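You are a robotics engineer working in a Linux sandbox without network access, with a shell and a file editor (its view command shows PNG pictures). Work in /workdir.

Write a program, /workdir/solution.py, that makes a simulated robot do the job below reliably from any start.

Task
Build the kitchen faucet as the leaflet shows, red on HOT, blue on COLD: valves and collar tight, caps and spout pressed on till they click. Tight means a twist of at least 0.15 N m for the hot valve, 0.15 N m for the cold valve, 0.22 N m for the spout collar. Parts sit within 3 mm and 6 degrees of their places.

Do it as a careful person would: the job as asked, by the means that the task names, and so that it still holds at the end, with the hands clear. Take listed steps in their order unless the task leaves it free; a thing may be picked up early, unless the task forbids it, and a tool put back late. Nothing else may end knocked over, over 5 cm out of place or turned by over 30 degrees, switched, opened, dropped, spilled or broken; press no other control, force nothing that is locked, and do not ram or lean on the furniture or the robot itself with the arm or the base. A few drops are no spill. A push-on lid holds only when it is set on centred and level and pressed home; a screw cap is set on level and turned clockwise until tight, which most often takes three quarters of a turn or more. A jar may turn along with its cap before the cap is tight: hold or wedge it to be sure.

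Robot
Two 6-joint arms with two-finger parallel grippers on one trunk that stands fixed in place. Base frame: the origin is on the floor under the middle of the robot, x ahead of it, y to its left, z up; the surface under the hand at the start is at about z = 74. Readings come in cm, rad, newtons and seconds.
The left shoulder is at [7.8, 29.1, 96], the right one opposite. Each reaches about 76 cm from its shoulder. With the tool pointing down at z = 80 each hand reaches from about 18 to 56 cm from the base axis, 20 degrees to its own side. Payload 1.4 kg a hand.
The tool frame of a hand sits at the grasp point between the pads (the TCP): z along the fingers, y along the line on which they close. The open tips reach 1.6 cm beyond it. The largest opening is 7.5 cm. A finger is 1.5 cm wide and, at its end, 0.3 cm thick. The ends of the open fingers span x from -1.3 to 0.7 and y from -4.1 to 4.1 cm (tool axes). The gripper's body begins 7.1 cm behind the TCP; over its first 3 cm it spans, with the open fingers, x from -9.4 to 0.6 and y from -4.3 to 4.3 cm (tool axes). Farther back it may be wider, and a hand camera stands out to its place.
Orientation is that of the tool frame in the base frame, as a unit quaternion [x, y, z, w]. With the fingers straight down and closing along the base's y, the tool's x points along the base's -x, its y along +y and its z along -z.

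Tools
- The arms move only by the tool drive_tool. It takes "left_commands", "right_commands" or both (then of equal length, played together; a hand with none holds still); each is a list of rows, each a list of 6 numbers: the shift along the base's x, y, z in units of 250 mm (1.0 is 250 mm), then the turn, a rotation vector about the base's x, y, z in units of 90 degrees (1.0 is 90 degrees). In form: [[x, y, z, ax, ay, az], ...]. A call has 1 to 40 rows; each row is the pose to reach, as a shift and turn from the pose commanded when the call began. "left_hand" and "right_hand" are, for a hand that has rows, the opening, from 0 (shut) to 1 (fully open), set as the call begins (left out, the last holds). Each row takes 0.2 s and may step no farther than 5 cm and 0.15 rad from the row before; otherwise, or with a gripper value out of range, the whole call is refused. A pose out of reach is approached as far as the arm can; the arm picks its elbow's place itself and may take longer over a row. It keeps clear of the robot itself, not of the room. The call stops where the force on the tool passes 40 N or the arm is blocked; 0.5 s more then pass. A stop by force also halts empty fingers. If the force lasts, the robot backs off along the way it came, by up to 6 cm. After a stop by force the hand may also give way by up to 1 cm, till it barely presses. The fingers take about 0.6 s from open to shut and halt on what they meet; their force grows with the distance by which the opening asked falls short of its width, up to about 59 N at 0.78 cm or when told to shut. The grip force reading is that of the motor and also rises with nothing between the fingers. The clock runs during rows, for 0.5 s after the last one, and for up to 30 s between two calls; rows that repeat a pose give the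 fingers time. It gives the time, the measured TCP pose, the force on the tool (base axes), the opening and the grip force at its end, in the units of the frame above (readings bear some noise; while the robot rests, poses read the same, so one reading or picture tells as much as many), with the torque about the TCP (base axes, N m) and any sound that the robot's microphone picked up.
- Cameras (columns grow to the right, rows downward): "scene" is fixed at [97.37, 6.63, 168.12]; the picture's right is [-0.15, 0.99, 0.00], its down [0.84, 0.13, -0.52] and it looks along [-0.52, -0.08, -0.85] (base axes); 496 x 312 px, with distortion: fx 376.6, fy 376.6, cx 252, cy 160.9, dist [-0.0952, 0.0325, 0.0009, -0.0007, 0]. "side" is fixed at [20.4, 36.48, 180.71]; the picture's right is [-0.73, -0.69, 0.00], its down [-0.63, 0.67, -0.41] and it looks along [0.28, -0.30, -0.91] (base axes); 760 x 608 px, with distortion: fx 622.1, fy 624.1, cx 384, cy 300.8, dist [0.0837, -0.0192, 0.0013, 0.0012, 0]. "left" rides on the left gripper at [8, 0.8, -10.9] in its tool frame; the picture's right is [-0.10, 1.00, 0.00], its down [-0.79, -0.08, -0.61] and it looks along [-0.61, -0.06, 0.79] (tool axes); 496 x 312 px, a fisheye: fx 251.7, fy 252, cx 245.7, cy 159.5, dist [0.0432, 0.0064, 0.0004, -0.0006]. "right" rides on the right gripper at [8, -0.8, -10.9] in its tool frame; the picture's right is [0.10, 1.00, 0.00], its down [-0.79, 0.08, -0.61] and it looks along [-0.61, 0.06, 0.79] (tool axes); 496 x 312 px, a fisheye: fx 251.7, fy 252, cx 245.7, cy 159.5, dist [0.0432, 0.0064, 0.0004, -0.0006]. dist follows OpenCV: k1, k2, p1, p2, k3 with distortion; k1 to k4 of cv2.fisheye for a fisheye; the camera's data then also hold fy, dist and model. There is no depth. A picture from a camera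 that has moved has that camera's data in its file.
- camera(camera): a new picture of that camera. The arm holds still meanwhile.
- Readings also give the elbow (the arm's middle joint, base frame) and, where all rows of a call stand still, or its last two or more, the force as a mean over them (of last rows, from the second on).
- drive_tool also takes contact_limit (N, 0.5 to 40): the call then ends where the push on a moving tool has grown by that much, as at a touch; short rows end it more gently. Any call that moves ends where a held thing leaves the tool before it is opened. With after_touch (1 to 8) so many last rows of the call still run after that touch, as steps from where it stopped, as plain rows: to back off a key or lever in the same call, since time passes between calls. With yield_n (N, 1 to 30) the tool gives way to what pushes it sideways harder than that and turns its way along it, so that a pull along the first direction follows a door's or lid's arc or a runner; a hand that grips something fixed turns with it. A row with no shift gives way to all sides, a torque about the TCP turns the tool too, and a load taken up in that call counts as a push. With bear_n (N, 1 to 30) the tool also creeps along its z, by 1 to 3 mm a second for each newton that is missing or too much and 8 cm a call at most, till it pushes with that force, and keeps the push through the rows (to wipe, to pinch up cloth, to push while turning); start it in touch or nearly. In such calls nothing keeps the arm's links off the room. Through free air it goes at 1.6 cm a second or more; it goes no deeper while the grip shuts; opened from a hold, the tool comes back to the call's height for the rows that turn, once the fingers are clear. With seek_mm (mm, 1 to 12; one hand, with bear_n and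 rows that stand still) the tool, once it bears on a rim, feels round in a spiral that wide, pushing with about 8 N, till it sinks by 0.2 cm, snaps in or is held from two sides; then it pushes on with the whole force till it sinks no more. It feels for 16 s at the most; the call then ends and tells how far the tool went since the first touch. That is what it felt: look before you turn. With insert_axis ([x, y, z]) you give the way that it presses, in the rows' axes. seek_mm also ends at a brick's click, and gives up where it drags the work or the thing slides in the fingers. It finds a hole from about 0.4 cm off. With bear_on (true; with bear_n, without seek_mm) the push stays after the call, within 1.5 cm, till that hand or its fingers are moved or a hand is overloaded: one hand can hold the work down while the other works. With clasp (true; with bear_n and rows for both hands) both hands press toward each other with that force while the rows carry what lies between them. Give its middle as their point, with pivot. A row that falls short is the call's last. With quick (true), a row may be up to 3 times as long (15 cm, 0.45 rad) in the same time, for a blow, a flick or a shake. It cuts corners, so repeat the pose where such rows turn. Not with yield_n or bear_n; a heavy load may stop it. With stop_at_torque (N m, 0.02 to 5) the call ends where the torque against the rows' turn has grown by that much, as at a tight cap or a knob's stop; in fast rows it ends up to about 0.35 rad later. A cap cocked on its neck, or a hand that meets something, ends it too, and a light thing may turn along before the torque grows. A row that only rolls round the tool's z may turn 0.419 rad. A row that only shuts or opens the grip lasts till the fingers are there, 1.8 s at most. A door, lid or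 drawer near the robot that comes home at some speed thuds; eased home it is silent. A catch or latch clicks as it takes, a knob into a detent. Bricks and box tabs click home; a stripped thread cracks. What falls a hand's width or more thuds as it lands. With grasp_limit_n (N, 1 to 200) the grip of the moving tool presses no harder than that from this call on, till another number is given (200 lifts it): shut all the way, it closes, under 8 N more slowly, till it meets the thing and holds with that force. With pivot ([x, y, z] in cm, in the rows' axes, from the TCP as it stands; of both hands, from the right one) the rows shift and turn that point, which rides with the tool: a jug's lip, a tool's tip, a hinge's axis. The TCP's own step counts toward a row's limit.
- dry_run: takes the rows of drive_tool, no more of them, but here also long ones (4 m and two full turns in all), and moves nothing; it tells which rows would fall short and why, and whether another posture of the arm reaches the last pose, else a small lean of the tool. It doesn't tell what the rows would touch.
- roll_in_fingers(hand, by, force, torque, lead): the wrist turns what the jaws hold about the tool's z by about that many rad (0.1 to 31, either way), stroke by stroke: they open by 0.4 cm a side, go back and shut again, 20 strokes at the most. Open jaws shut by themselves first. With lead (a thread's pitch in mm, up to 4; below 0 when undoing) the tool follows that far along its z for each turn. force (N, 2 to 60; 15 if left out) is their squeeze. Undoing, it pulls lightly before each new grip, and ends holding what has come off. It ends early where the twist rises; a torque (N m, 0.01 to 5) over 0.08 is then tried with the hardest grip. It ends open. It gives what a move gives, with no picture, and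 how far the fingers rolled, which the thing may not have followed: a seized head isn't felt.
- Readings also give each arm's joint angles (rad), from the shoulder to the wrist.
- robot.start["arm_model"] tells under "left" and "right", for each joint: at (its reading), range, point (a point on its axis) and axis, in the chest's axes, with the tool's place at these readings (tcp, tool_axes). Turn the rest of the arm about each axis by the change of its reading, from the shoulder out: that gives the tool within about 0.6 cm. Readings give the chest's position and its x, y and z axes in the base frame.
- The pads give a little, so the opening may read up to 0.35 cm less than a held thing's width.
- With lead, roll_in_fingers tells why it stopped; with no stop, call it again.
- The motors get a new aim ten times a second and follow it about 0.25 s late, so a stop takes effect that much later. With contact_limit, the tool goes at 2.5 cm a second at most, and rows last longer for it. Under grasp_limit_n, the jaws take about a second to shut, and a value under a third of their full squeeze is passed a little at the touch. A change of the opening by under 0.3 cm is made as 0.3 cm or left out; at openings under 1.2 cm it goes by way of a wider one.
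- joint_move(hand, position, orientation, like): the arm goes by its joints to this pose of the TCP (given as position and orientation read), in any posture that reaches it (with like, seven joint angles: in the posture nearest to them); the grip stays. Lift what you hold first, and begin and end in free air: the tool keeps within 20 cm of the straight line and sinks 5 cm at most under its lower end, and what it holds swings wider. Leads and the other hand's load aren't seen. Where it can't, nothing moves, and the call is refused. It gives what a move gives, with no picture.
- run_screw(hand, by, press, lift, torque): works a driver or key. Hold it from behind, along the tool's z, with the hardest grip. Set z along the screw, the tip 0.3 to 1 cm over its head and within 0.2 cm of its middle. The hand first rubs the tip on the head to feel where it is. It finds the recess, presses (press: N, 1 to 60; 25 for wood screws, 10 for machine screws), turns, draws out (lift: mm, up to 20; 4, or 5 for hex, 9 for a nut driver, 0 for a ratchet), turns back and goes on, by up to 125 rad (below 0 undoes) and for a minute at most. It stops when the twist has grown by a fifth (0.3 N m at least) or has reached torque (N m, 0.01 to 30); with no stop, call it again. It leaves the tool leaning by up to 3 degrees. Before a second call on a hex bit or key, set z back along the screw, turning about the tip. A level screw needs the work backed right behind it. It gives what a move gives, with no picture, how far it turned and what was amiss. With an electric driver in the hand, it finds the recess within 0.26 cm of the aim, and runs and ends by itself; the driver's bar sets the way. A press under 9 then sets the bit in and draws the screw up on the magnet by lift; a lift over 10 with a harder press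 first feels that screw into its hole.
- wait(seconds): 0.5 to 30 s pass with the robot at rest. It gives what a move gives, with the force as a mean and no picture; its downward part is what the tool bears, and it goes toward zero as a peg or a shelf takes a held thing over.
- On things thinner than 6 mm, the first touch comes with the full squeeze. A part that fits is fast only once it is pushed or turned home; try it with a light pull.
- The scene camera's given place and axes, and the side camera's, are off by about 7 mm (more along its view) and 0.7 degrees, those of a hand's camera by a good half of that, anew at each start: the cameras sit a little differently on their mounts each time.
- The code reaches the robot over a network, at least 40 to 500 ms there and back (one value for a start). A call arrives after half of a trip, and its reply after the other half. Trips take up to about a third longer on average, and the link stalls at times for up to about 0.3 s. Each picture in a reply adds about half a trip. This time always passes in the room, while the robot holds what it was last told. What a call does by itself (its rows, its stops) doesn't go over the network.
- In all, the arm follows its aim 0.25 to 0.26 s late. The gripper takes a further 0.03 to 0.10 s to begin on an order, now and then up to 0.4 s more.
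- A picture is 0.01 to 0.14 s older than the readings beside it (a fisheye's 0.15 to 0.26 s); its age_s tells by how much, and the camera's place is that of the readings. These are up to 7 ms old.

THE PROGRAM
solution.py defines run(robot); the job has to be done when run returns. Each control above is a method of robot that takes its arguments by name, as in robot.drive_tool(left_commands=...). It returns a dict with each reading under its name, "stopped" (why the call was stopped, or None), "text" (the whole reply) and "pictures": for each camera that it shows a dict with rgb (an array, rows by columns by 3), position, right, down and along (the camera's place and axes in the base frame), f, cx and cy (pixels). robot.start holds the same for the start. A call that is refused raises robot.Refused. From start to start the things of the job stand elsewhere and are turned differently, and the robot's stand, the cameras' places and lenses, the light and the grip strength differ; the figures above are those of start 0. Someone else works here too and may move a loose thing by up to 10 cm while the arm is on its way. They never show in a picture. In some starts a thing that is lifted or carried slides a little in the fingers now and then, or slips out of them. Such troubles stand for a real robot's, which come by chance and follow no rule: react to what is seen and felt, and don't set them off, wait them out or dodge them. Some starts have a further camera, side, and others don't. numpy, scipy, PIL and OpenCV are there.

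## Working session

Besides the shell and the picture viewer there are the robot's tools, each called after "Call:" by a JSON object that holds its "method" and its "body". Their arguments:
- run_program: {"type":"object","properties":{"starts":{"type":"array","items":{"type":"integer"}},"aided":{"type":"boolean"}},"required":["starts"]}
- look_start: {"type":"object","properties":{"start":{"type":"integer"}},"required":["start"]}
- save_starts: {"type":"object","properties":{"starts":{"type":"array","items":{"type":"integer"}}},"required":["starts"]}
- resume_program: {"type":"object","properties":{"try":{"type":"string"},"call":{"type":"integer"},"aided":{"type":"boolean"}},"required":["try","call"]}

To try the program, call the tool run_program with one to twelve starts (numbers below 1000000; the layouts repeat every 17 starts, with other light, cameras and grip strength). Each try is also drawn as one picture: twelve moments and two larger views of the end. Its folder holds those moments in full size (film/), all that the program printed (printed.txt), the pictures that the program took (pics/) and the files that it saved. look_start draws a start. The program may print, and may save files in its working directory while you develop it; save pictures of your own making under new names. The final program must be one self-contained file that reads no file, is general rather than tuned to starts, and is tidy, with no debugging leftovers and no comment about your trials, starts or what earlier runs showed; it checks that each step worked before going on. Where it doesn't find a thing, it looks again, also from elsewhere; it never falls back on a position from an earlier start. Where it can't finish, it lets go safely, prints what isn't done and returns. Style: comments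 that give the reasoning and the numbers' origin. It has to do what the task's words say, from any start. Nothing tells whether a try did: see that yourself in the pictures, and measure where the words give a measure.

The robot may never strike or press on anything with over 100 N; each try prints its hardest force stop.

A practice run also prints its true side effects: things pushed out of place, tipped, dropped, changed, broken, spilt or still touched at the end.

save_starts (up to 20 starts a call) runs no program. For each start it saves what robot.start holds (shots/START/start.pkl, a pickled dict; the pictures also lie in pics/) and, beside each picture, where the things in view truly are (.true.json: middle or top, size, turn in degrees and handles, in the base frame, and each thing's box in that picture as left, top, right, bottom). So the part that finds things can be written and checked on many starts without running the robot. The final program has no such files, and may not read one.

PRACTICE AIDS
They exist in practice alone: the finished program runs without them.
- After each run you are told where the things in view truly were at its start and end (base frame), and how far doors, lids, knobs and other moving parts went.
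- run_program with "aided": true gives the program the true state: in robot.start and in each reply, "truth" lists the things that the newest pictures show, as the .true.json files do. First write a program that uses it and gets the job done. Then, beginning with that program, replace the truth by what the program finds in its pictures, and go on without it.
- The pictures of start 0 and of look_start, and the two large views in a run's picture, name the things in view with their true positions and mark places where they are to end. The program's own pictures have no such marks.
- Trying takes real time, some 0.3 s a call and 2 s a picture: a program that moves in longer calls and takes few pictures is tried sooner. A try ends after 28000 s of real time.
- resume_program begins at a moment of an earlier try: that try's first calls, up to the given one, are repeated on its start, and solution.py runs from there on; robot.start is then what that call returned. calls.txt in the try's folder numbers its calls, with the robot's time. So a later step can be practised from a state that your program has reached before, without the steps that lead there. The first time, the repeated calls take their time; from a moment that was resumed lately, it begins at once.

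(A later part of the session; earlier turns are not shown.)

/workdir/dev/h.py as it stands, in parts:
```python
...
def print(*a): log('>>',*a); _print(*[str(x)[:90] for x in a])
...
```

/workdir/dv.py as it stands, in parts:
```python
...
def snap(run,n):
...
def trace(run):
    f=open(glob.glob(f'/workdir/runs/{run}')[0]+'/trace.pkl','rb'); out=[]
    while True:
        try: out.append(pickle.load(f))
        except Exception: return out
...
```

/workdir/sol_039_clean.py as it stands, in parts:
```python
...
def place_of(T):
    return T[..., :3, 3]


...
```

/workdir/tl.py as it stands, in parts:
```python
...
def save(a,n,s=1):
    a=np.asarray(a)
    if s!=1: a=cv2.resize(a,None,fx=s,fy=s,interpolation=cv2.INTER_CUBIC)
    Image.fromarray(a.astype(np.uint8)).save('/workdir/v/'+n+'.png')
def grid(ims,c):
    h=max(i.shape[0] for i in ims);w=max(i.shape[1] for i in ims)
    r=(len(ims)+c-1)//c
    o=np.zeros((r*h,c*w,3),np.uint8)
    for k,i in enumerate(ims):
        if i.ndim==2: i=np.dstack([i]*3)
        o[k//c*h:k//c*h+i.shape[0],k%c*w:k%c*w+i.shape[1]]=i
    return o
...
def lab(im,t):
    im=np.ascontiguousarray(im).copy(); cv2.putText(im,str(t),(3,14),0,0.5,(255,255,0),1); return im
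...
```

Call:
{"method": "run_program", "body": {"starts": [87,88,89,90,91,92,93,94,95,96,97,98], "aided": true}}

```text
start 87: the program ran to its end; ended at 828 s after 429 calls; force stops 0; side effects: none; picture: runs/040_start87/film.png
truly, at the start (base frame, cm): jumper washer middle [32.2, 22.0, 75.4], turned -146.0 degrees; valve shroud middle [26.3, 26.6, 76.6], turned -107.0 degrees; cross handle middle [28.0, -5.8, 74.8], turned -90.0 degrees; jumper washer middle [50.6, 3.6, 75.4], turned -127.0 degrees; valve shroud middle [20.5, -4.6, 76.6], turned -111.0 degrees; cross handle middle [26.3, -17.6, 74.8], turned 41.0 degrees; spout seal middle [48.7, -22.4, 74.2], turned 147.0 degrees; hot valve middle [18.4, 14.5, 75.3], turned -132.0 degrees; hot index cap middle [28.4, 2.9, 74.8], turned -91.0 degrees; cold valve middle [47.8, 12.0, 75.3], turned -61.0 degrees; cold index cap middle [21.4, 2.5, 74.8], turned 34.0 degrees; spout collar middle [24.7, -28.2, 75.7], turned -165.0 degrees; swan neck spout middle [41.6, -39.0, 83.5], turned -95.0 degrees; valve board middle [41.5, 24.0, 75.2], turned -90.0 degrees; spout board middle [41.0, -36.0, 75.6], turned -95.0 degrees; faucet leaflet middle [65.6, 2.7, 87.3], turned -88.0 degrees
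truly, at the end (base frame, cm): jumper washer middle [32.2, 22.0, 75.4], turned -146.0 degrees; valve shroud middle [26.3, 26.6, 76.6], turned -107.0 degrees; cross handle middle [28.0, -5.8, 74.8], turned -90.0 degrees; jumper washer middle [50.6, 3.6, 75.4], turned -127.0 degrees; valve shroud middle [20.5, -4.6, 76.6], turned -111.0 degrees; cross handle middle [26.3, -17.6, 74.8], turned 41.0 degrees; spout seal middle [38.5, -5.0, 78.6], turned 152.0 degrees; hot valve middle [18.8, 16.9, 75.3], turned -98.0 degrees; hot index cap middle [29.3, 2.3, 74.8], turned -91.0 degrees; cold valve middle [47.8, 12.0, 75.3], turned -61.0 degrees; cold index cap middle [24.7, -4.3, 74.8], turned 160.0 degrees; spout collar middle [38.5, -5.0, 81.3], turned 3.0 degrees; swan neck spout middle [33.0, -5.0, 90.1], turned -90.0 degrees; spout board middle [41.0, -36.0, 75.6], turned -95.0 degrees; valve board middle [41.5, 24.0, 75.2], turned -90.0 degrees
Setback: dev drop
The faucet is built.

start 88: the program ran to its end; ended at 652 s after 411 calls; force stops 0; side effects: none; picture: runs/040_start88/film.png
truly, at the start (base frame, cm): jumper washer middle [31.3, 25.9, 75.4], turned 54.0 degrees; valve shroud middle [55.0, 32.6, 76.6], turned 117.0 degrees; cross handle middle [24.3, -9.7, 74.8], turned -111.0 degrees; jumper washer middle [30.1, 1.4, 75.4], turned 74.0 degrees; valve shroud middle [34.6, 12.1, 76.6], turned 67.0 degrees; cross handle middle [21.6, 1.7, 74.8], turned 96.0 degrees; spout seal middle [38.1, -37.6, 74.2], turned 96.0 degrees; hot valve middle [23.2, 32.3, 75.3], turned -88.0 degrees; hot index cap middle [52.9, 2.0, 74.8], turned -111.0 degrees; cold valve middle [18.9, 23.2, 75.3], turned -172.0 degrees; cold index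 cap middle [55.4, -3.6, 74.8], turned 75.0 degrees; spout collar middle [24.8, 11.1, 75.7], turned -111.0 degrees; swan neck spout middle [50.4, -33.5, 83.5], turned -69.0 degrees; valve board middle [46.5, 24.0, 75.2], turned -90.0 degrees; spout board middle [48.5, -31.0, 75.6], turned -69.0 degrees; faucet leaflet middle [70.6, 2.7, 87.3], turned -93.0 degrees
truly, at the end (base frame, cm): jumper washer middle [31.3, 25.9, 75.4], turned 54.0 degrees; valve shroud middle [55.0, 32.6, 76.6], turned 117.0 degrees; cross handle middle [24.3, -9.7, 74.8], turned -112.0 degrees; jumper washer middle [30.2, 1.8, 75.4], turned 69.0 degrees; valve shroud middle [34.6, 12.1, 76.6], turned 67.0 degrees; cross handle middle [21.6, 1.7, 74.8], turned 96.0 degrees; spout seal middle [43.5, -5.0, 78.6], turned 166.0 degrees; hot valve middle [23.2, 32.3, 75.3], turned -88.0 degrees; hot index cap middle [52.9, 2.0, 74.8], turned -111.0 degrees; cold valve middle [18.9, 23.2, 75.3], turned -172.0 degrees; cold index cap middle [55.4, -3.6, 74.8], turned 75.0 degrees; spout collar middle [43.5, -5.0, 81.3], turned 109.0 degrees; swan neck spout middle [38.0, -5.0, 90.1], turned -90.0 degrees; valve board middle [46.5, 24.0, 75.2], turned -90.0 degrees; spout board middle [48.5, -31.1, 75.6], turned -69.0 degrees
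Setback: dev drop
The faucet is built.

start 89: the program ran to its end; ended at 613 s after 422 calls; force stops 0; side effects: none; picture: runs/040_start89/film.png
truly, at the start (base frame, cm): jumper washer middle [42.2, 32.3, 75.4], turned -42.0 degrees; valve shroud middle [20.2, 29.6, 76.6], turned -154.0 degrees; cross handle middle [30.8, -10.5, 74.8], turned 91.0 degrees; jumper washer middle [29.0, 23.8, 75.4], turned 175.0 degrees; valve shroud middle [33.4, 0.0, 76.6], turned -96.0 degrees; cross handle middle [28.7, 13.7, 74.8], turned 176.0 degrees; spout seal middle [25.0, -2.7, 74.2], turned -153.0 degrees; hot valve middle [61.9, 40.0, 75.3], turned 169.0 degrees; hot index cap middle [56.9, 5.2, 74.8], turned -58.0 degrees; cold valve middle [58.5, 11.2, 75.3], turned -167.0 degrees; cold index cap middle [20.2, 7.6, 74.8], turned -137.0 degrees; spout collar middle [55.1, 20.5, 75.7], turned -83.0 degrees; swan neck spout middle [39.9, -31.2, 83.5], turned -75.0 degrees; spout board middle [38.3, -28.5, 75.6], turned -75.0 degrees; valve board middle [53.6, 34.4, 75.2], turned -105.0 degrees
truly, at the end (base frame, cm): jumper washer middle [42.2, 32.3, 75.4], turned -42.0 degrees; valve shroud middle [20.2, 29.6, 76.6], turned -154.0 degrees; cross handle middle [30.8, -10.5, 74.8], turned 91.0 degrees; jumper washer middle [29.0, 23.8, 75.4], turned 175.0 degrees; valve shroud middle [33.4, 0.0, 76.6], turned -96.0 degrees; cross handle middle [28.7, 13.7, 74.8], turned 176.0 degrees; spout seal middle [43.5, 5.0, 78.6], turned -137.0 degrees; hot valve middle [61.9, 40.0, 75.3], turned 169.0 degrees; hot index cap middle [56.9, 5.2, 74.8], turned -58.0 degrees; cold valve middle [58.5, 11.2, 75.3], turned -167.0 degrees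; cold index cap middle [20.2, 7.6, 74.8], turned -137.0 degrees; spout collar middle [43.5, 5.0, 81.3], turned 114.0 degrees; swan neck spout middle [38.0, 4.9, 90.1], turned -89.0 degrees; spout board middle [38.2, -28.5, 75.6], turned -75.0 degrees; valve board middle [53.6, 34.4, 75.2], turned -105.0 degrees
Setback: dev drop
The faucet is built.

start 90: the program ran to its end; ended at 1113 s after 717 calls; force stops 0; side effects: none; picture: runs/040_start90/film.png
truly, at the start (base frame, cm): jumper washer middle [44.8, 12.0, 75.4], turned 30.0 degrees; valve shroud middle [34.8, 10.9, 76.6], turned -51.0 degrees; cross handle middle [40.2, -16.6, 74.8], turned -163.0 degrees; jumper washer middle [47.6, 30.0, 75.4], turned -95.0 degrees; valve shroud middle [40.3, 24.1, 76.6], turned 156.0 degrees; cross handle middle [44.6, -27.6, 74.8], turned 50.0 degrees; spout seal middle [63.6, -29.9, 75.2], turned -98.0 degrees; hot valve middle [61.5, 32.2, 75.3], turned 141.0 degrees; hot index cap middle [37.0, -34.8, 74.8], turned 173.0 degrees; cold valve middle [29.5, 29.7, 75.3], turned -44.0 degrees; cold index cap middle [61.3, -17.9, 74.8], turned -141.0 degrees; spout collar middle [39.6, -4.1, 75.7], turned -118.0 degrees; swan neck spout middle [67.7, -36.5, 83.5], turned -54.0 degrees; valve board middle [56.5, 24.2, 75.2], turned -83.0 degrees
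truly, at the end (base frame, cm): jumper washer middle [44.8, 12.0, 75.4], turned 30.0 degrees; valve shroud middle [34.8, 10.9, 76.6], turned -51.0 degrees; cross handle middle [40.2, -16.6, 74.8], turned -163.0 degrees; jumper washer middle [47.6, 30.0, 75.4], turned -95.0 degrees; valve shroud middle [40.3, 24.1, 76.6], turned 156.0 degrees; cross handle middle [44.6, -27.6, 74.8], turned 50.0 degrees; spout seal middle [53.5, -5.0, 78.6], turned -12.0 degrees; hot valve middle [61.5, 32.2, 75.3], turned 141.0 degrees; hot index cap middle [37.0, -34.8, 74.8], turned 173.0 degrees; cold valve middle [29.5, 29.7, 75.3], turned -44.0 degrees; cold index cap middle [61.3, -17.9, 74.8], turned -141.0 degrees; spout collar middle [53.5, -5.0, 81.3], turned 79.0 degrees; swan neck spout middle [48.0, -5.0, 90.1], turned -90.0 degrees; valve board middle [56.5, 24.2, 75.2], turned -83.0 degrees
Setback: the seal isn't where it was
Setback: dev drop
The faucet is built.

start 91: the program ran to its end; ended at 797 s after 416 calls; force stops 0; side effects: none; picture: runs/040_start91/film.png
truly, at the start (base frame, cm): jumper washer middle [57.0, 44.5, 75.4], turned 66.0 degrees; valve shroud middle [35.1, 39.2, 76.6], turned 4.0 degrees; cross handle middle [36.5, 7.5, 74.8], turned -141.0 degrees; jumper washer middle [42.5, 17.6, 75.4], turned 160.0 degrees; valve shroud middle [46.4, -4.2, 76.6], turned -47.0 degrees; cross handle middle [33.3, -5.7, 74.8], turned 163.0 degrees; spout seal middle [28.7, -19.2, 74.8], turned 45.0 degrees; hot valve middle [64.9, 36.6, 75.3], turned -123.0 degrees; hot index cap middle [43.1, 44.1, 74.8], turned 73.0 degrees; cold valve middle [51.7, 25.9, 75.4], turned -115.0 degrees; cold index cap middle [41.4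, 32.8, 74.8], turned 35.0 degrees; spout collar middle [34.5, 27.1, 75.7], turned -7.0 degrees; swan neck spout middle [40.9, -26.7, 83.5], turned -89.0 degrees; spout board middle [40.0, -23.7, 75.6], turned -89.0 degrees; valve board middle [54.8, 33.2, 75.2], turned -96.0 degrees
truly, at the end (base frame, cm): jumper washer middle [57.0, 44.5, 75.4], turned 66.0 degrees; valve shroud middle [35.1, 39.2, 76.6], turned 4.0 degrees; cross handle middle [36.5, 7.5, 74.8], turned -141.0 degrees; jumper washer middle [43.1, 17.1, 75.4], turned 159.0 degrees; valve shroud middle [46.4, -4.2, 76.6], turned -47.0 degrees; cross handle middle [33.3, -5.7, 74.8], turned 163.0 degrees; spout seal middle [53.5, 5.0, 78.6], turned 91.0 degrees; hot valve middle [64.9, 36.6, 75.3], turned -123.0 degrees; hot index cap middle [43.1, 44.1, 74.8], turned 73.0 degrees; cold valve middle [51.7, 25.9, 75.4], turned -115.0 degrees; cold index cap middle [41.4, 32.8, 74.8], turned 35.0 degrees; spout collar middle [53.5, 5.0, 81.3], turned 137.0 degrees; swan neck spout middle [48.0, 5.1, 90.1], turned -91.0 degrees; spout board middle [39.7, -24.1, 75.6], turned -92.0 degrees; valve board middle [54.8, 33.2, 75.2], turned -96.0 degrees
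Setback: dev drop
The faucet is built.

start 92: the program ran to its end; ended at 1315 s after 662 calls; force stops 0; side effects: none; picture: runs/040_start92/film.png
truly, at the start (base frame, cm): jumper washer middle [33.4, 24.8, 75.4], turned 8.0 degrees; valve shroud middle [22.2, 10.2, 76.6], turned 2.0 degrees; cross handle middle [51.5, -15.0, 74.8], turned -171.0 degrees; jumper washer middle [31.8, 14.6, 75.4], turned -60.0 degrees; valve shroud middle [32.8, 36.4, 76.6], turned 98.0 degrees; cross handle middle [31.6, -36.7, 74.8], turned 120.0 degrees; spout seal middle [25.3, -23.2, 74.2], turned 2.0 degrees; hot valve middle [39.6, 13.6, 75.3], turned -172.0 degrees; hot index cap middle [19.8, -29.2, 74.8], turned -9.0 degrees; cold valve middle [24.5, 33.4, 75.3], turned 115.0 degrees; cold index cap middle [33.6, 7.2, 74.8], turned -135.0 degrees; spout collar middle [33.0, -2.5, 75.7], turned 41.0 degrees; swan neck spout middle [51.5, -39.1, 83.5], turned -90.0 degrees; valve board middle [46.5, 24.0, 75.2], turned -90.0 degrees; faucet leaflet middle [70.2, 10.1, 87.3], turned -101.0 degrees
truly, at the end (base frame, cm): jumper washer middle [33.4, 24.8, 75.4], turned 8.0 degrees; valve shroud middle [22.2, 10.2, 76.6], turned 2.0 degrees; cross handle middle [53.6, -14.6, 74.8], turned -167.0 degrees; jumper washer middle [31.8, 14.6, 75.4], turned -60.0 degrees; valve shroud middle [32.8, 36.4, 76.6], turned 98.0 degrees; cross handle middle [31.6, -36.7, 74.8], turned 120.0 degrees; spout seal middle [43.5, -5.0, 78.6], turned 13.0 degrees; hot valve middle [39.6, 13.6, 75.3], turned -172.0 degrees; hot index cap middle [19.8, -29.2, 74.8], turned -9.0 degrees; cold valve middle [24.5, 33.4, 75.3], turned 115.0 degrees; cold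 index cap middle [33.6, 7.2, 74.8], turned -135.0 degrees; spout collar middle [43.5, -5.0, 81.3], turned 145.0 degrees; swan neck spout middle [47.0, -19.3, 75.8], turned 101.0 degrees; valve board middle [46.5, 24.0, 75.2], turned -90.0 degrees; spout board middle [50.7, -36.0, 75.6], turned -90.0 degrees
truly, parts that move: tea box lid turns from 0 (shut) to 150 (open) degrees: -0 at the start, -0 to -0 on the way, -0 at the end
Setback: stopped in row 1 (left hand): the held thing left the tool; the commanded pose is
Setback: dev drop
Setback: the spout isn't where it was
Setback: the spout is out of reach
Giving up: dev: too many searches
Not done: spout

start 93: the program ran to its end; ended at 1294 s after 718 calls; force stops 0; side effects: none; picture: runs/040_start93/film.png
truly, at the start (base frame, cm): jumper washer middle [18.7, 13.6, 75.4], turned -109.0 degrees; valve shroud middle [24.8, 47.0, 76.6], turned 26.0 degrees; cross handle middle [25.3, -31.0, 74.8], turned -173.0 degrees; jumper washer middle [23.4, 30.3, 75.4], turned -149.0 degrees; valve shroud middle [25.1, 18.7, 76.6], turned 65.0 degrees; cross handle middle [21.3, -9.8, 74.8], turned -75.0 degrees; spout seal middle [25.7, -7.0, 74.2], turned -61.0 degrees; hot valve middle [49.5, 36.1, 75.3], turned -97.0 degrees; hot index cap middle [24.4, 1.5, 74.8], turned 110.0 degrees; cold valve middle [42.0, 44.6, 75.3], turned 12.0 degrees; cold index cap middle [21.1, 39.2, 74.8], turned -131.0 degrees; spout collar middle [30.3, 8.2, 75.7], turned -168.0 degrees; swan neck spout middle [47.4, -27.2, 83.5], turned -91.0 degrees; valve board middle [41.5, 34.0, 75.2], turned -90.0 degrees; spout board middle [46.6, -24.2, 75.6], turned -91.0 degrees; faucet leaflet middle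 [65.2, 18.0, 87.3], turned -93.0 degrees
truly, at the end (base frame, cm): jumper washer middle [18.7, 13.6, 75.4], turned -109.0 degrees; valve shroud middle [24.8, 47.0, 76.6], turned 26.0 degrees; cross handle middle [25.3, -31.0, 74.8], turned -173.0 degrees; jumper washer middle [23.4, 30.3, 75.4], turned -149.0 degrees; valve shroud middle [25.1, 18.7, 76.6], turned 65.0 degrees; cross handle middle [21.3, -9.8, 74.8], turned -75.0 degrees; spout seal middle [38.5, 5.0, 78.6], turned -38.0 degrees; hot valve middle [49.5, 36.1, 75.3], turned -97.0 degrees; hot index cap middle [24.4, 1.5, 74.8], turned 110.0 degrees; cold valve middle [42.0, 44.6, 75.3], turned 12.0 degrees; cold index cap middle [21.1, 39.2, 74.8], turned -131.0 degrees; spout collar middle [38.5, 5.0, 81.3], turned 108.0 degrees; swan neck spout middle [36.9, -7.2, 77.3], turned 35.0 degrees; valve board middle [41.5, 34.0, 75.2], turned -90.0 degrees; spout board middle [46.5, -24.1, 75.6], turned -92.0 degrees
Setback: the collar isn't where it was
Setback: dev drop
Giving up: no spout was found
Not done: spout

start 94: the program ran to its end; ended at 1022 s after 577 calls; force stops 0; side effects: mixer spout on the floor; picture: runs/040_start94/film.png
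truly, at the start (base frame, cm): jumper washer middle [50.8, 26.3, 75.4], turned 63.0 degrees; valve shroud middle [65.6, 29.7, 76.6], turned 126.0 degrees; cross handle middle [45.7, 4.2, 74.8], turned -41.0 degrees; jumper washer middle [35.9, 44.5, 75.4], turned -3.0 degrees; valve shroud middle [36.1, 0.7, 76.6], turned -171.0 degrees; cross handle middle [40.1, -9.1, 74.8], turned 46.0 degrees; spout seal middle [64.6, 0.2, 74.2], turned 58.0 degrees; hot valve middle [51.8, 44.4, 76.3], turned 130.0 degrees; hot index cap middle [30.7, 10.0, 74.8], turned 178.0 degrees; cold valve middle [28.9, 32.4, 75.3], turned 156.0 degrees; cold index cap middle [67.1, 15.8, 74.8], turned 175.0 degrees; spout collar middle [37.1, 9.8, 75.7], turned -113.0 degrees; swan neck spout middle [52.7, -29.6, 83.5], turned -105.0 degrees; valve board middle [53.9, 38.6, 75.2], turned -110.0 degrees; spout board middle [52.7, -26.5, 75.6], turned -105.0 degrees
truly, at the end (base frame, cm): jumper washer middle [51.6, 25.6, 75.4], turned 75.0 degrees; valve shroud middle [65.6, 29.7, 76.6], turned 126.0 degrees; cross handle middle [45.5, 4.7, 74.8], turned -24.0 degrees; jumper washer middle [35.9, 44.5, 75.4], turned -3.0 degrees; valve shroud middle [51.8, 28.7, 76.1], turned -178.0 degrees; cross handle middle [40.1, -9.1, 74.8], turned 46.0 degrees; spout seal middle [53.5, 5.0, 78.6], turned 45.0 degrees; hot valve middle [51.8, 44.4, 76.3], turned 130.0 degrees; hot index cap middle [-4.1, 17.3, 5.6], turned 44.0 degrees; cold valve middle [28.9, 32.4, 75.3], turned 156.0 degrees; cold index cap middle [67.1, 15.8, 74.8], turned 175.0 degrees; spout collar middle [53.5, 5.0, 81.3], turned 134.0 degrees; swan neck spout middle [35.0, 27.4, 1.1], turned 106.0 degrees; valve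 board middle [53.9, 38.6, 75.2], turned -110.0 degrees; spout board middle [52.3, -26.5, 75.6], turned -106.0 degrees
truly, parts that move: tea box lid turns from 0 (shut) to 150 (open) degrees: -0 at the start, -0 to -0 on the way, -0 at the end
Setback: the collar doesn't show where it should
Setback: dev drop
Giving up: no spout was found
Not done: spout

start 95: the program ran to its end; ended at 1066 s after 595 calls; force stops 0; side effects: mixer spout on the floor; picture: runs/040_start95/film.png
truly, at the start (base frame, cm): jumper washer middle [32.0, 41.0, 75.4], turned -57.0 degrees; valve shroud middle [31.6, 26.7, 76.6], turned 129.0 degrees; cross handle middle [25.6, -4.5, 74.8], turned 21.0 degrees; jumper washer middle [39.6, 43.2, 75.4], turned 109.0 degrees; valve shroud middle [38.7, -2.0, 76.6], turned 15.0 degrees; cross handle middle [28.7, -22.4, 74.8], turned -145.0 degrees; spout seal middle [59.3, -13.6, 75.0], turned -171.0 degrees; hot valve middle [46.2, 29.7, 76.3], turned -145.0 degrees; hot index cap middle [59.4, 1.2, 74.8], turned -168.0 degrees; cold valve middle [52.7, 24.6, 75.4], turned -101.0 degrees; cold index cap middle [32.5, 18.1, 74.8], turned -171.0 degrees; spout collar middle [35.2, 9.2, 75.7], turned -156.0 degrees; swan neck spout middle [57.6, -24.9, 83.5], turned -86.0 degrees; valve board middle [50.7, 32.5, 75.2], turned -101.0 degrees; spout board middle [56.6, -22.0, 75.6], turned -86.0 degrees
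truly, at the end (base frame, cm): jumper washer middle [32.0, 41.0, 75.4], turned -57.0 degrees; valve shroud middle [31.6, 26.7, 76.6], turned 129.0 degrees; cross handle middle [25.6, -4.5, 74.8], turned 21.0 degrees; jumper washer middle [39.6, 43.2, 75.4], turned 109.0 degrees; valve shroud middle [38.7, -2.0, 76.6], turned 15.0 degrees; cross handle middle [28.7, -22.4, 74.8], turned -145.0 degrees; spout seal middle [48.5, 5.0, 78.6], turned 174.0 degrees; hot valve middle [46.2, 29.7, 76.3], turned -145.0 degrees; hot index cap middle [59.4, 1.2, 74.8], turned -168.0 degrees; cold valve middle [52.7, 24.6, 75.4], turned -101.0 degrees; cold index cap middle [33.4, 18.4, 74.8], turned -177.0 degrees; spout collar middle [48.5, 5.0, 81.3], turned -5.0 degrees; swan neck spout middle [-0.1, 26.1, 3.6], turned 88.0 degrees; valve board middle [50.7, 32.5, 75.2], turned -101.0 degrees; spout board middle [56.3, -22.1, 75.6], turned -87.0 degrees
Setback: stopped in row 21 (left hand): the held thing left the tool; the commanded pose i
Setback: dev drop
Giving up: no spout was found
Not done: spout

start 96: the program ran to its end; ended at 712 s after 461 calls; force stops 0; side effects: none; picture: runs/040_start96/film.png
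truly, at the start (base frame, cm): jumper washer middle [44.9, 21.3, 75.4], turned -151.0 degrees; valve shroud middle [33.2, 27.0, 76.6], turned -96.0 degrees; cross handle middle [40.1, -14.9, 74.8], turned 51.0 degrees; jumper washer middle [38.8, 24.4, 75.4], turned -149.0 degrees; valve shroud middle [39.2, 4.6, 76.6], turned -147.0 degrees; cross handle middle [36.1, -28.9, 74.8], turned 1.0 degrees; spout seal middle [70.9, -34.3, 74.9], turned 156.0 degrees; hot valve middle [39.8, 32.0, 75.3], turned -80.0 degrees; hot index cap middle [57.6, 20.1, 74.8], turned -42.0 degrees; cold valve middle [65.6, 39.5, 75.4], turned 83.0 degrees; cold index cap middle [32.6, -10.9, 74.8], turned -58.0 degrees; spout collar middle [35.6, -3.0, 75.7], turned 130.0 degrees; swan neck spout middle [63.1, -30.1, 83.5], turned -80.0 degrees; valve board middle [61.9, 31.3, 75.2], turned -97.0 degrees
truly, at the end (base frame, cm): jumper washer middle [44.9, 21.3, 75.4], turned -151.0 degrees; valve shroud middle [33.2, 27.0, 76.6], turned -96.0 degrees; cross handle middle [40.1, -14.9, 74.8], turned 51.0 degrees; jumper washer middle [38.8, 24.5, 75.4], turned -149.0 degrees; valve shroud middle [38.6, 3.5, 76.6], turned -146.0 degrees; cross handle middle [36.1, -28.9, 74.8], turned 1.0 degrees; spout seal middle [53.5, 0.0, 78.6], turned -111.0 degrees; hot valve middle [39.8, 32.0, 75.3], turned -80.0 degrees; hot index cap middle [57.6, 20.1, 74.8], turned -42.0 degrees; cold valve middle [65.6, 39.5, 75.4], turned 83.0 degrees; cold index cap middle [32.6, -10.9, 74.8], turned -58.0 degrees; spout collar middle [53.5, 0.0, 81.3], turned -165.0 degrees; swan neck spout middle [48.0, 0.0, 90.1], turned -90.0 degrees
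Setback: the seal doesn't show where it should
Setback: dev drop
The faucet is built.

start 97: the program ran to its end; ended at 806 s after 436 calls; force stops 0; side effects: none; picture: runs/040_start97/film.png
truly, at the start (base frame, cm): jumper washer middle [37.3, 24.4, 75.4], turned 73.0 degrees; valve shroud middle [39.2, 15.4, 76.6], turned 154.0 degrees; cross handle middle [33.7, -3.9, 74.8], turned -87.0 degrees; jumper washer middle [40.1, 41.8, 75.4], turned 43.0 degrees; valve shroud middle [44.4, 2.9, 76.6], turned 134.0 degrees; cross handle middle [42.5, -9.3, 74.8], turned 22.0 degrees; spout seal middle [48.1, -24.4, 75.2], turned 166.0 degrees; hot valve middle [42.8, 25.8, 75.3], turned 89.0 degrees; hot index cap middle [38.4, 4.3, 74.8], turned 133.0 degrees; cold valve middle [31.1, 16.5, 75.3], turned 171.0 degrees; cold index cap middle [60.7, 22.4, 74.8], turned -74.0 degrees; spout collar middle [65.0, -13.9, 75.7], turned -117.0 degrees; swan neck spout middle [49.3, -31.5, 83.5], turned -86.0 degrees; spout board middle [48.2, -28.6, 75.6], turned -86.0 degrees; valve board middle [56.5, 34.0, 75.2], turned -90.0 degrees
truly, at the end (base frame, cm): jumper washer middle [37.3, 24.4, 75.4], turned 73.0 degrees; valve shroud middle [39.2, 15.4, 76.6], turned 154.0 degrees; cross handle middle [33.7, -3.9, 74.8], turned -87.0 degrees; jumper washer middle [40.1, 41.8, 75.4], turned 43.0 degrees; valve shroud middle [44.4, 2.9, 76.6], turned 134.0 degrees; cross handle middle [42.5, -9.3, 74.8], turned 22.0 degrees; spout seal middle [53.5, 5.0, 78.6], turned -165.0 degrees; hot valve middle [42.8, 25.8, 75.3], turned 89.0 degrees; hot index cap middle [38.4, 4.3, 74.8], turned 133.0 degrees; cold valve middle [31.1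, 16.5, 75.3], turned 171.0 degrees; cold index cap middle [60.7, 22.4, 74.8], turned -74.0 degrees; spout collar middle [53.5, 5.0, 81.3], turned 0.0 degrees; swan neck spout middle [48.0, 5.0, 90.1], turned -90.0 degrees; spout board middle [45.9, -28.7, 75.6], turned -92.0 degrees; valve board middle [56.5, 34.0, 75.2], turned -90.0 degrees
truly, parts that move: tea box lid turns from 0 (shut) to 150 (open) degrees: -0 at the start, -0 to -0 on the way, -0 at the end
Setback: the collar is out of reach
Setback: dev drop
The faucet is built.

start 98: the program ran to its end; ended at 607 s after 388 calls; force stops 0; side effects: none; picture: runs/040_start98/film.png
truly, at the start (base frame, cm): jumper washer middle [59.0, 13.8, 75.4], turned -20.0 degrees; valve shroud middle [35.8, 22.9, 76.6], turned -103.0 degrees; cross handle middle [45.0, 6.2, 74.8], turned -171.0 degrees; jumper washer middle [42.1, 25.9, 75.4], turned 132.0 degrees; valve shroud middle [37.9, 36.8, 76.6], turned -150.0 degrees; cross handle middle [41.6, -16.5, 74.8], turned 32.0 degrees; spout seal middle [42.4, 0.5, 74.2], turned -100.0 degrees; hot valve middle [63.4, -7.5, 75.3], turned -25.0 degrees; hot index cap middle [38.6, -28.0, 74.8], turned -129.0 degrees; cold valve middle [28.1, 21.9, 75.3], turned -171.0 degrees; cold index cap middle [37.2, 10.1, 74.8], turned 95.0 degrees; spout collar middle [44.0, 14.1, 75.7], turned 41.0 degrees; swan neck spout middle [58.5, -41.1, 83.5], turned -105.0 degrees; valve board middle [56.5, 24.0, 75.2], turned -90.0 degrees
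truly, at the end (base frame, cm): jumper washer middle [59.0, 13.8, 75.4], turned -20.0 degrees; valve shroud middle [35.8, 22.9, 76.6], turned -103.0 degrees; cross handle middle [45.0, 6.2, 74.8], turned -171.0 degrees; jumper washer middle [42.1, 25.9, 75.4], turned 132.0 degrees; valve shroud middle [37.9, 36.8, 76.6], turned -150.0 degrees; cross handle middle [41.6, -16.5, 74.8], turned 32.0 degrees; spout seal middle [53.5, -5.1, 78.6], turned -160.0 degrees; hot valve middle [63.4, -7.5, 75.3], turned -25.0 degrees; hot index cap middle [38.6, -28.0, 74.8], turned -129.0 degrees; cold valve middle [28.1, 21.9, 75.3], turned -171.0 degrees; cold index cap middle [37.2, 10.1, 74.8], turned 95.0 degrees; spout collar middle [53.5, -5.0, 81.3], turned 121.0 degrees; swan neck spout middle [48.0, -5.1, 90.1], turned -89.0 degrees; valve board middle [56.5, 24.0, 75.2], turned -90.0 degrees
Setback: dev drop
The faucet is built.
```

```bash
cd /workdir && for s in 92 93 94 95; do echo "== $s"; awk '/dev drop at/{f=1} f' runs/040_start$s/log.txt | sed -E 's/ +/ /g; s/np\.(float64|True_|False_)//g' | cut -c1-260 | head -14; done; ls runs/040_start94/film
```

```text
== 92
[258 457s] dev drop at 14 21 [ 56.59 -15.44 78.08]
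[258 457s] insert SETBACK dev drop
[258 457s] >> Setback: dev drop
[297 521s] search pic 47 for ['spout'] near [ 51.41 -15.35 86.77] {'reach': (20.388936422945314)} found [('spout', 0.72, [45.5, -20.6, 78.0])] truth [('swan neck spout', [44.9, -19.5, 75.9], 98)]
[297 521s] STEP spout
[297 521s] next_move spout right grip 6 cost 8.2 risk 0.8 tilt 7>0 from [ 45.48 -20.63 77.97] rest (array([36.6 , 1.05, 75. ]), )
[307 555s] inspect SETBACK the spout isn't where it was
[307 555s] >> Setback: the spout isn't where it was
[343 614s] search pic 62 for ['spout'] near [ 45.48 -20.63 77.97] {'reach': (20.388936422945314)} found [] truth [('swan neck spout', [44.9, -19.5, 75.9], 98)]
[343 614s] STEP spout
[343 614s] check pic 62 BLIND False rating 0.00 off [0. 0. 0.] err [-6.9 14.5 14.1] tilt 0/98 true [44.9, -19.5, 75.9] yaw 98.0
[413 756s] search pic 85 for ['spout'] near None {'away': 30.0} found [] truth [('swan neck spout', [44.9, -19.5, 75.9], 98)]
[496 927s] search pic 112 for ['spout'] near None {'away': 24.0} found [('spout', 0.86, [46.2, -20.5, 75.0])] truth [('swan neck spout', [44.9, -19.5, 75.9], 98)]
[496 927s] next_move spout NONE
== 93
[368 612s] dev drop at 13 17 [46.82 -0.62 83.8 ]
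[368 612s] insert SETBACK dev drop
[368 612s] >> Setback: dev drop
[408 676s] search pic 79 for ['spout'] near [41.39 -0.72 92.34] {'reach': (20.388936422945314)} found [] truth [('swan neck spout', [36.9, -7.2, 77.3], 107)]
[408 676s] STEP spout
[414 688s] check pic 81 BLIND False rating 0.36 0.17/201 0.20/183 off [-0.57 -0.05 -0.14] err [ 4.23 17.23 12.21] tilt 4/107 true [36.9, -7.2, 77.3] yaw 35.0
[510 861s] search pic 111 for ['spout'] near None {'away': 30.0} found [] truth [('swan neck spout', [36.9, -7.2, 77.3], 107)]
[626 1092s] search pic 148 for ['spout'] near None {'away': 24.0} found [] truth [('swan neck spout', [36.9, -7.2, 77.3], 107)]
[717 1282s] search pic 178 for ['spout'] near None {'away': 20.0} found [] truth [('swan neck spout', [36.9, -7.2, 77.3], 107)]
[717 1282s] >> Giving up: no spout was found
[718 1293s] >> Not done: spout
[718 1293s] END cpu 87 MB 264 pics 178
== 94
[274 452s] dev drop at 18 21 [56.68 3.18 85.35]
[274 452s] insert SETBACK dev drop
[274 452s] >> Setback: dev drop
[290 489s] ! None heard: thud, thud, thud, thud
[309 519s] search pic 43 for ['spout'] near [51.27 3.02 93.9 ] {'reach': (20.388936422945314)} found [] truth [('swan neck spout', [35.0, 27.4, 1.1], 91)]
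[309 519s] STEP spout
[316 534s] check pic 45 BLIND False rating 0.35 0.15/146 0.19/269 off [-1.02 -0.16 0.06] err [ 13.76 -19.44 89.36] tilt 5/91 true [35.0, 27.4, 1.1] yaw 106.0
[388 659s] search pic 68 for ['spout'] near None {'away': 30.0} found [] truth [('swan neck spout', [35.0, 27.4, 1.1], 91)]
[467 802s] search pic 94 for ['spout'] near None {'away': 24.0} found [] truth [('swan neck spout', [35.0, 27.4, 1.1], 91)]
[576 1009s] search pic 129 for ['spout'] near None {'away': 20.0} found [] truth [('swan neck spout', [35.0, 27.4, 1.1], 91)]
[576 1009s] >> Giving up: no spout was found
[577 1022s] >> Not done: spout
[577 1022s] END cpu 70 MB 256 pics 129
== 95
[285 475s] dev drop at 17 18 [49.87 4.7 85.37]
[285 475s] insert SETBACK dev drop
[285 475s] >> Setback: dev drop
[286 476s] ! None heard: thud, thud, thud
[326 546s] search pic 54 for ['spout'] near [44.48 4.66 93.94] {'reach': (20.388936422945314)} found [] truth [('swan neck spout', [-0.1, 25.8, 3.7], 68)]
[326 546s] STEP spout
[333 563s] check pic 56 BLIND False rating 0.35 0.15/243 0.20/233 off [-0.45 0.01 -0.19] err [ 43.56 -17.88 86.15] tilt 3/68 true [-0.1, 25.8, 3.7] yaw 88.0
[410 702s] search pic 81 for ['spout'] near None {'away': 30.0} found [] truth [('swan neck spout', [-0.1, 25.9, 3.7], 68)]
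[495 855s] search pic 109 for ['spout'] near None {'away': 24.0} found [] truth [('swan neck spout', [-0.1, 25.9, 3.6], 69)]
[594 1054s] search pic 141 for ['spout'] near None {'away': 20.0} found [] truth [('swan neck spout', [-0.1, 26.1, 3.6], 70)]
[594 1054s] >> Giving up: no spout was found
[595 1066s] >> Not done: spout
[595 1066s] END cpu 65 MB 253 pics 141
00_0s.png
01_44s.png
02_78s.png
03_112s.png
04_157s.png
05_229s.png
06_355s.png
07_502s.png
08_658s.png
09_775s.png
10_911s.png
11_1022s.png
```

```bash
cd /workdir && python3 - <<'E'
from dv import *
import glob
ims=[]
for s,ks in ((94,(7,8)),(95,(6,7)),(92,(7,11)),(93,(8,11))):
    fs=sorted(glob.glob(f'runs/040_start{s}/film/*.png'))
    for k in ks:
        im=cv2.imread(fs[k])[...,::-1]; ims.append(lab(cv2.resize(im,(640,400)),f'{s} {fs[k][-12:]}'))
save(grid(ims,2),'s')
for p in [snap('040_start94',n) for n in range(26,36)]:
    print(p.n,p.call,p.arm.name,p.tag,round(p.r['clock']),[(t['name'],t['centre'],t['tilt']) for t in p.truth if 'swan' in t['name']])
for t in trace('040_start94'):
    if 268<=t['n']<=296: print(t['n'],t['ctx'],t['arm'],t['rows'],t['ok'],place_of(t['true']),t['w'],t['f'],round(t['clock']))
E
```

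```text
26 164 right measure 250 [('swan neck spout', [52.7, -29.6, 83.5], 1)]
27 167 left measure 253 [('swan neck spout', [52.7, -29.6, 83.5], 1)]
28 169 right measure 254 [('swan neck spout', [52.7, -29.6, 83.5], 1)]
29 190 left check 273 [('swan neck spout', [52.7, -29.6, 83.5], 1)]
30 192 right check 274 [('swan neck spout', [52.7, -29.6, 83.5], 1)]
31 262 right inspect 426 [('swan neck spout', [52.7, -29.6, 83.5], 1)]
32 265 right inspect 431 [('swan neck spout', [52.7, -29.6, 83.5], 1)]
33 269 right take 437 [('swan neck spout', [52.7, -29.6, 83.5], 1)]
34 280 left search 463 [('swan neck spout', [25.0, 3.7, 82.1], 152)]
35 283 left search 466 [('swan neck spout', [25.0, 3.7, 82.0], 152)]
270 approach right 6 True [ 53.43 -28.16  91.27] 3.77 [0.8, 1.0, -0.3] 441
271 take right 6 True [ 53.51 -28.15  91.26] 1.74 [-0.9, 0.3, 1.9] 443
272 take right 4 True [ 53.2  -28.15  94.71] 1.74 [-0.3, -0.3, -3.3] 444
273 insert right 29 True [ 51.62   3.05 101.72] 1.74 [-1.0, -1.0, -2.6] 450
274 insert right 3 True [ 51.75   3.05 101.97] 4.23 [1.9, 1.4, 0.9] 452
275  right 3 True [ 51.18   2.61 104.74] 4.23 [-0.8, -0.7, 0.1] 453
276 search right 20 True [ 25.19 -32.91 102.91] 4.23 [0.2, 0.3, 0.5] 458
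277 search left 12 True [34.35 22.4  88.46] 4.84 [0.1, 0.6, 0.9] 461
278 search left 1 True [34.39 22.38 88.48] 7.51 [-0.1, -1.1, 1.2] 462
281 search left 8 True [47.32 29.45 96.23] 7.51 [-0.5, -0.8, -1.3] 465
284 search left 29 True [28.86 -8.1  90.92] 7.51 [0.0, -0.1, 0.4] 473
287 search left 29 True [47.24 29.51 96.1 ] 7.51 [1.6, 0.4, 0.7] 481
290 search left 31 True [31.78 -9.61 93.04] 7.51 [-0.4, 0.0, 0.1] 489
293 search left 26 True [ 42.06  27.42 101.15] 7.51 [1.4, -0.4, 0.1] 496
296 search left 18 True [58.43 26.67 86.16] 7.51 [-1.4, -0.5, 0.1] 502
```

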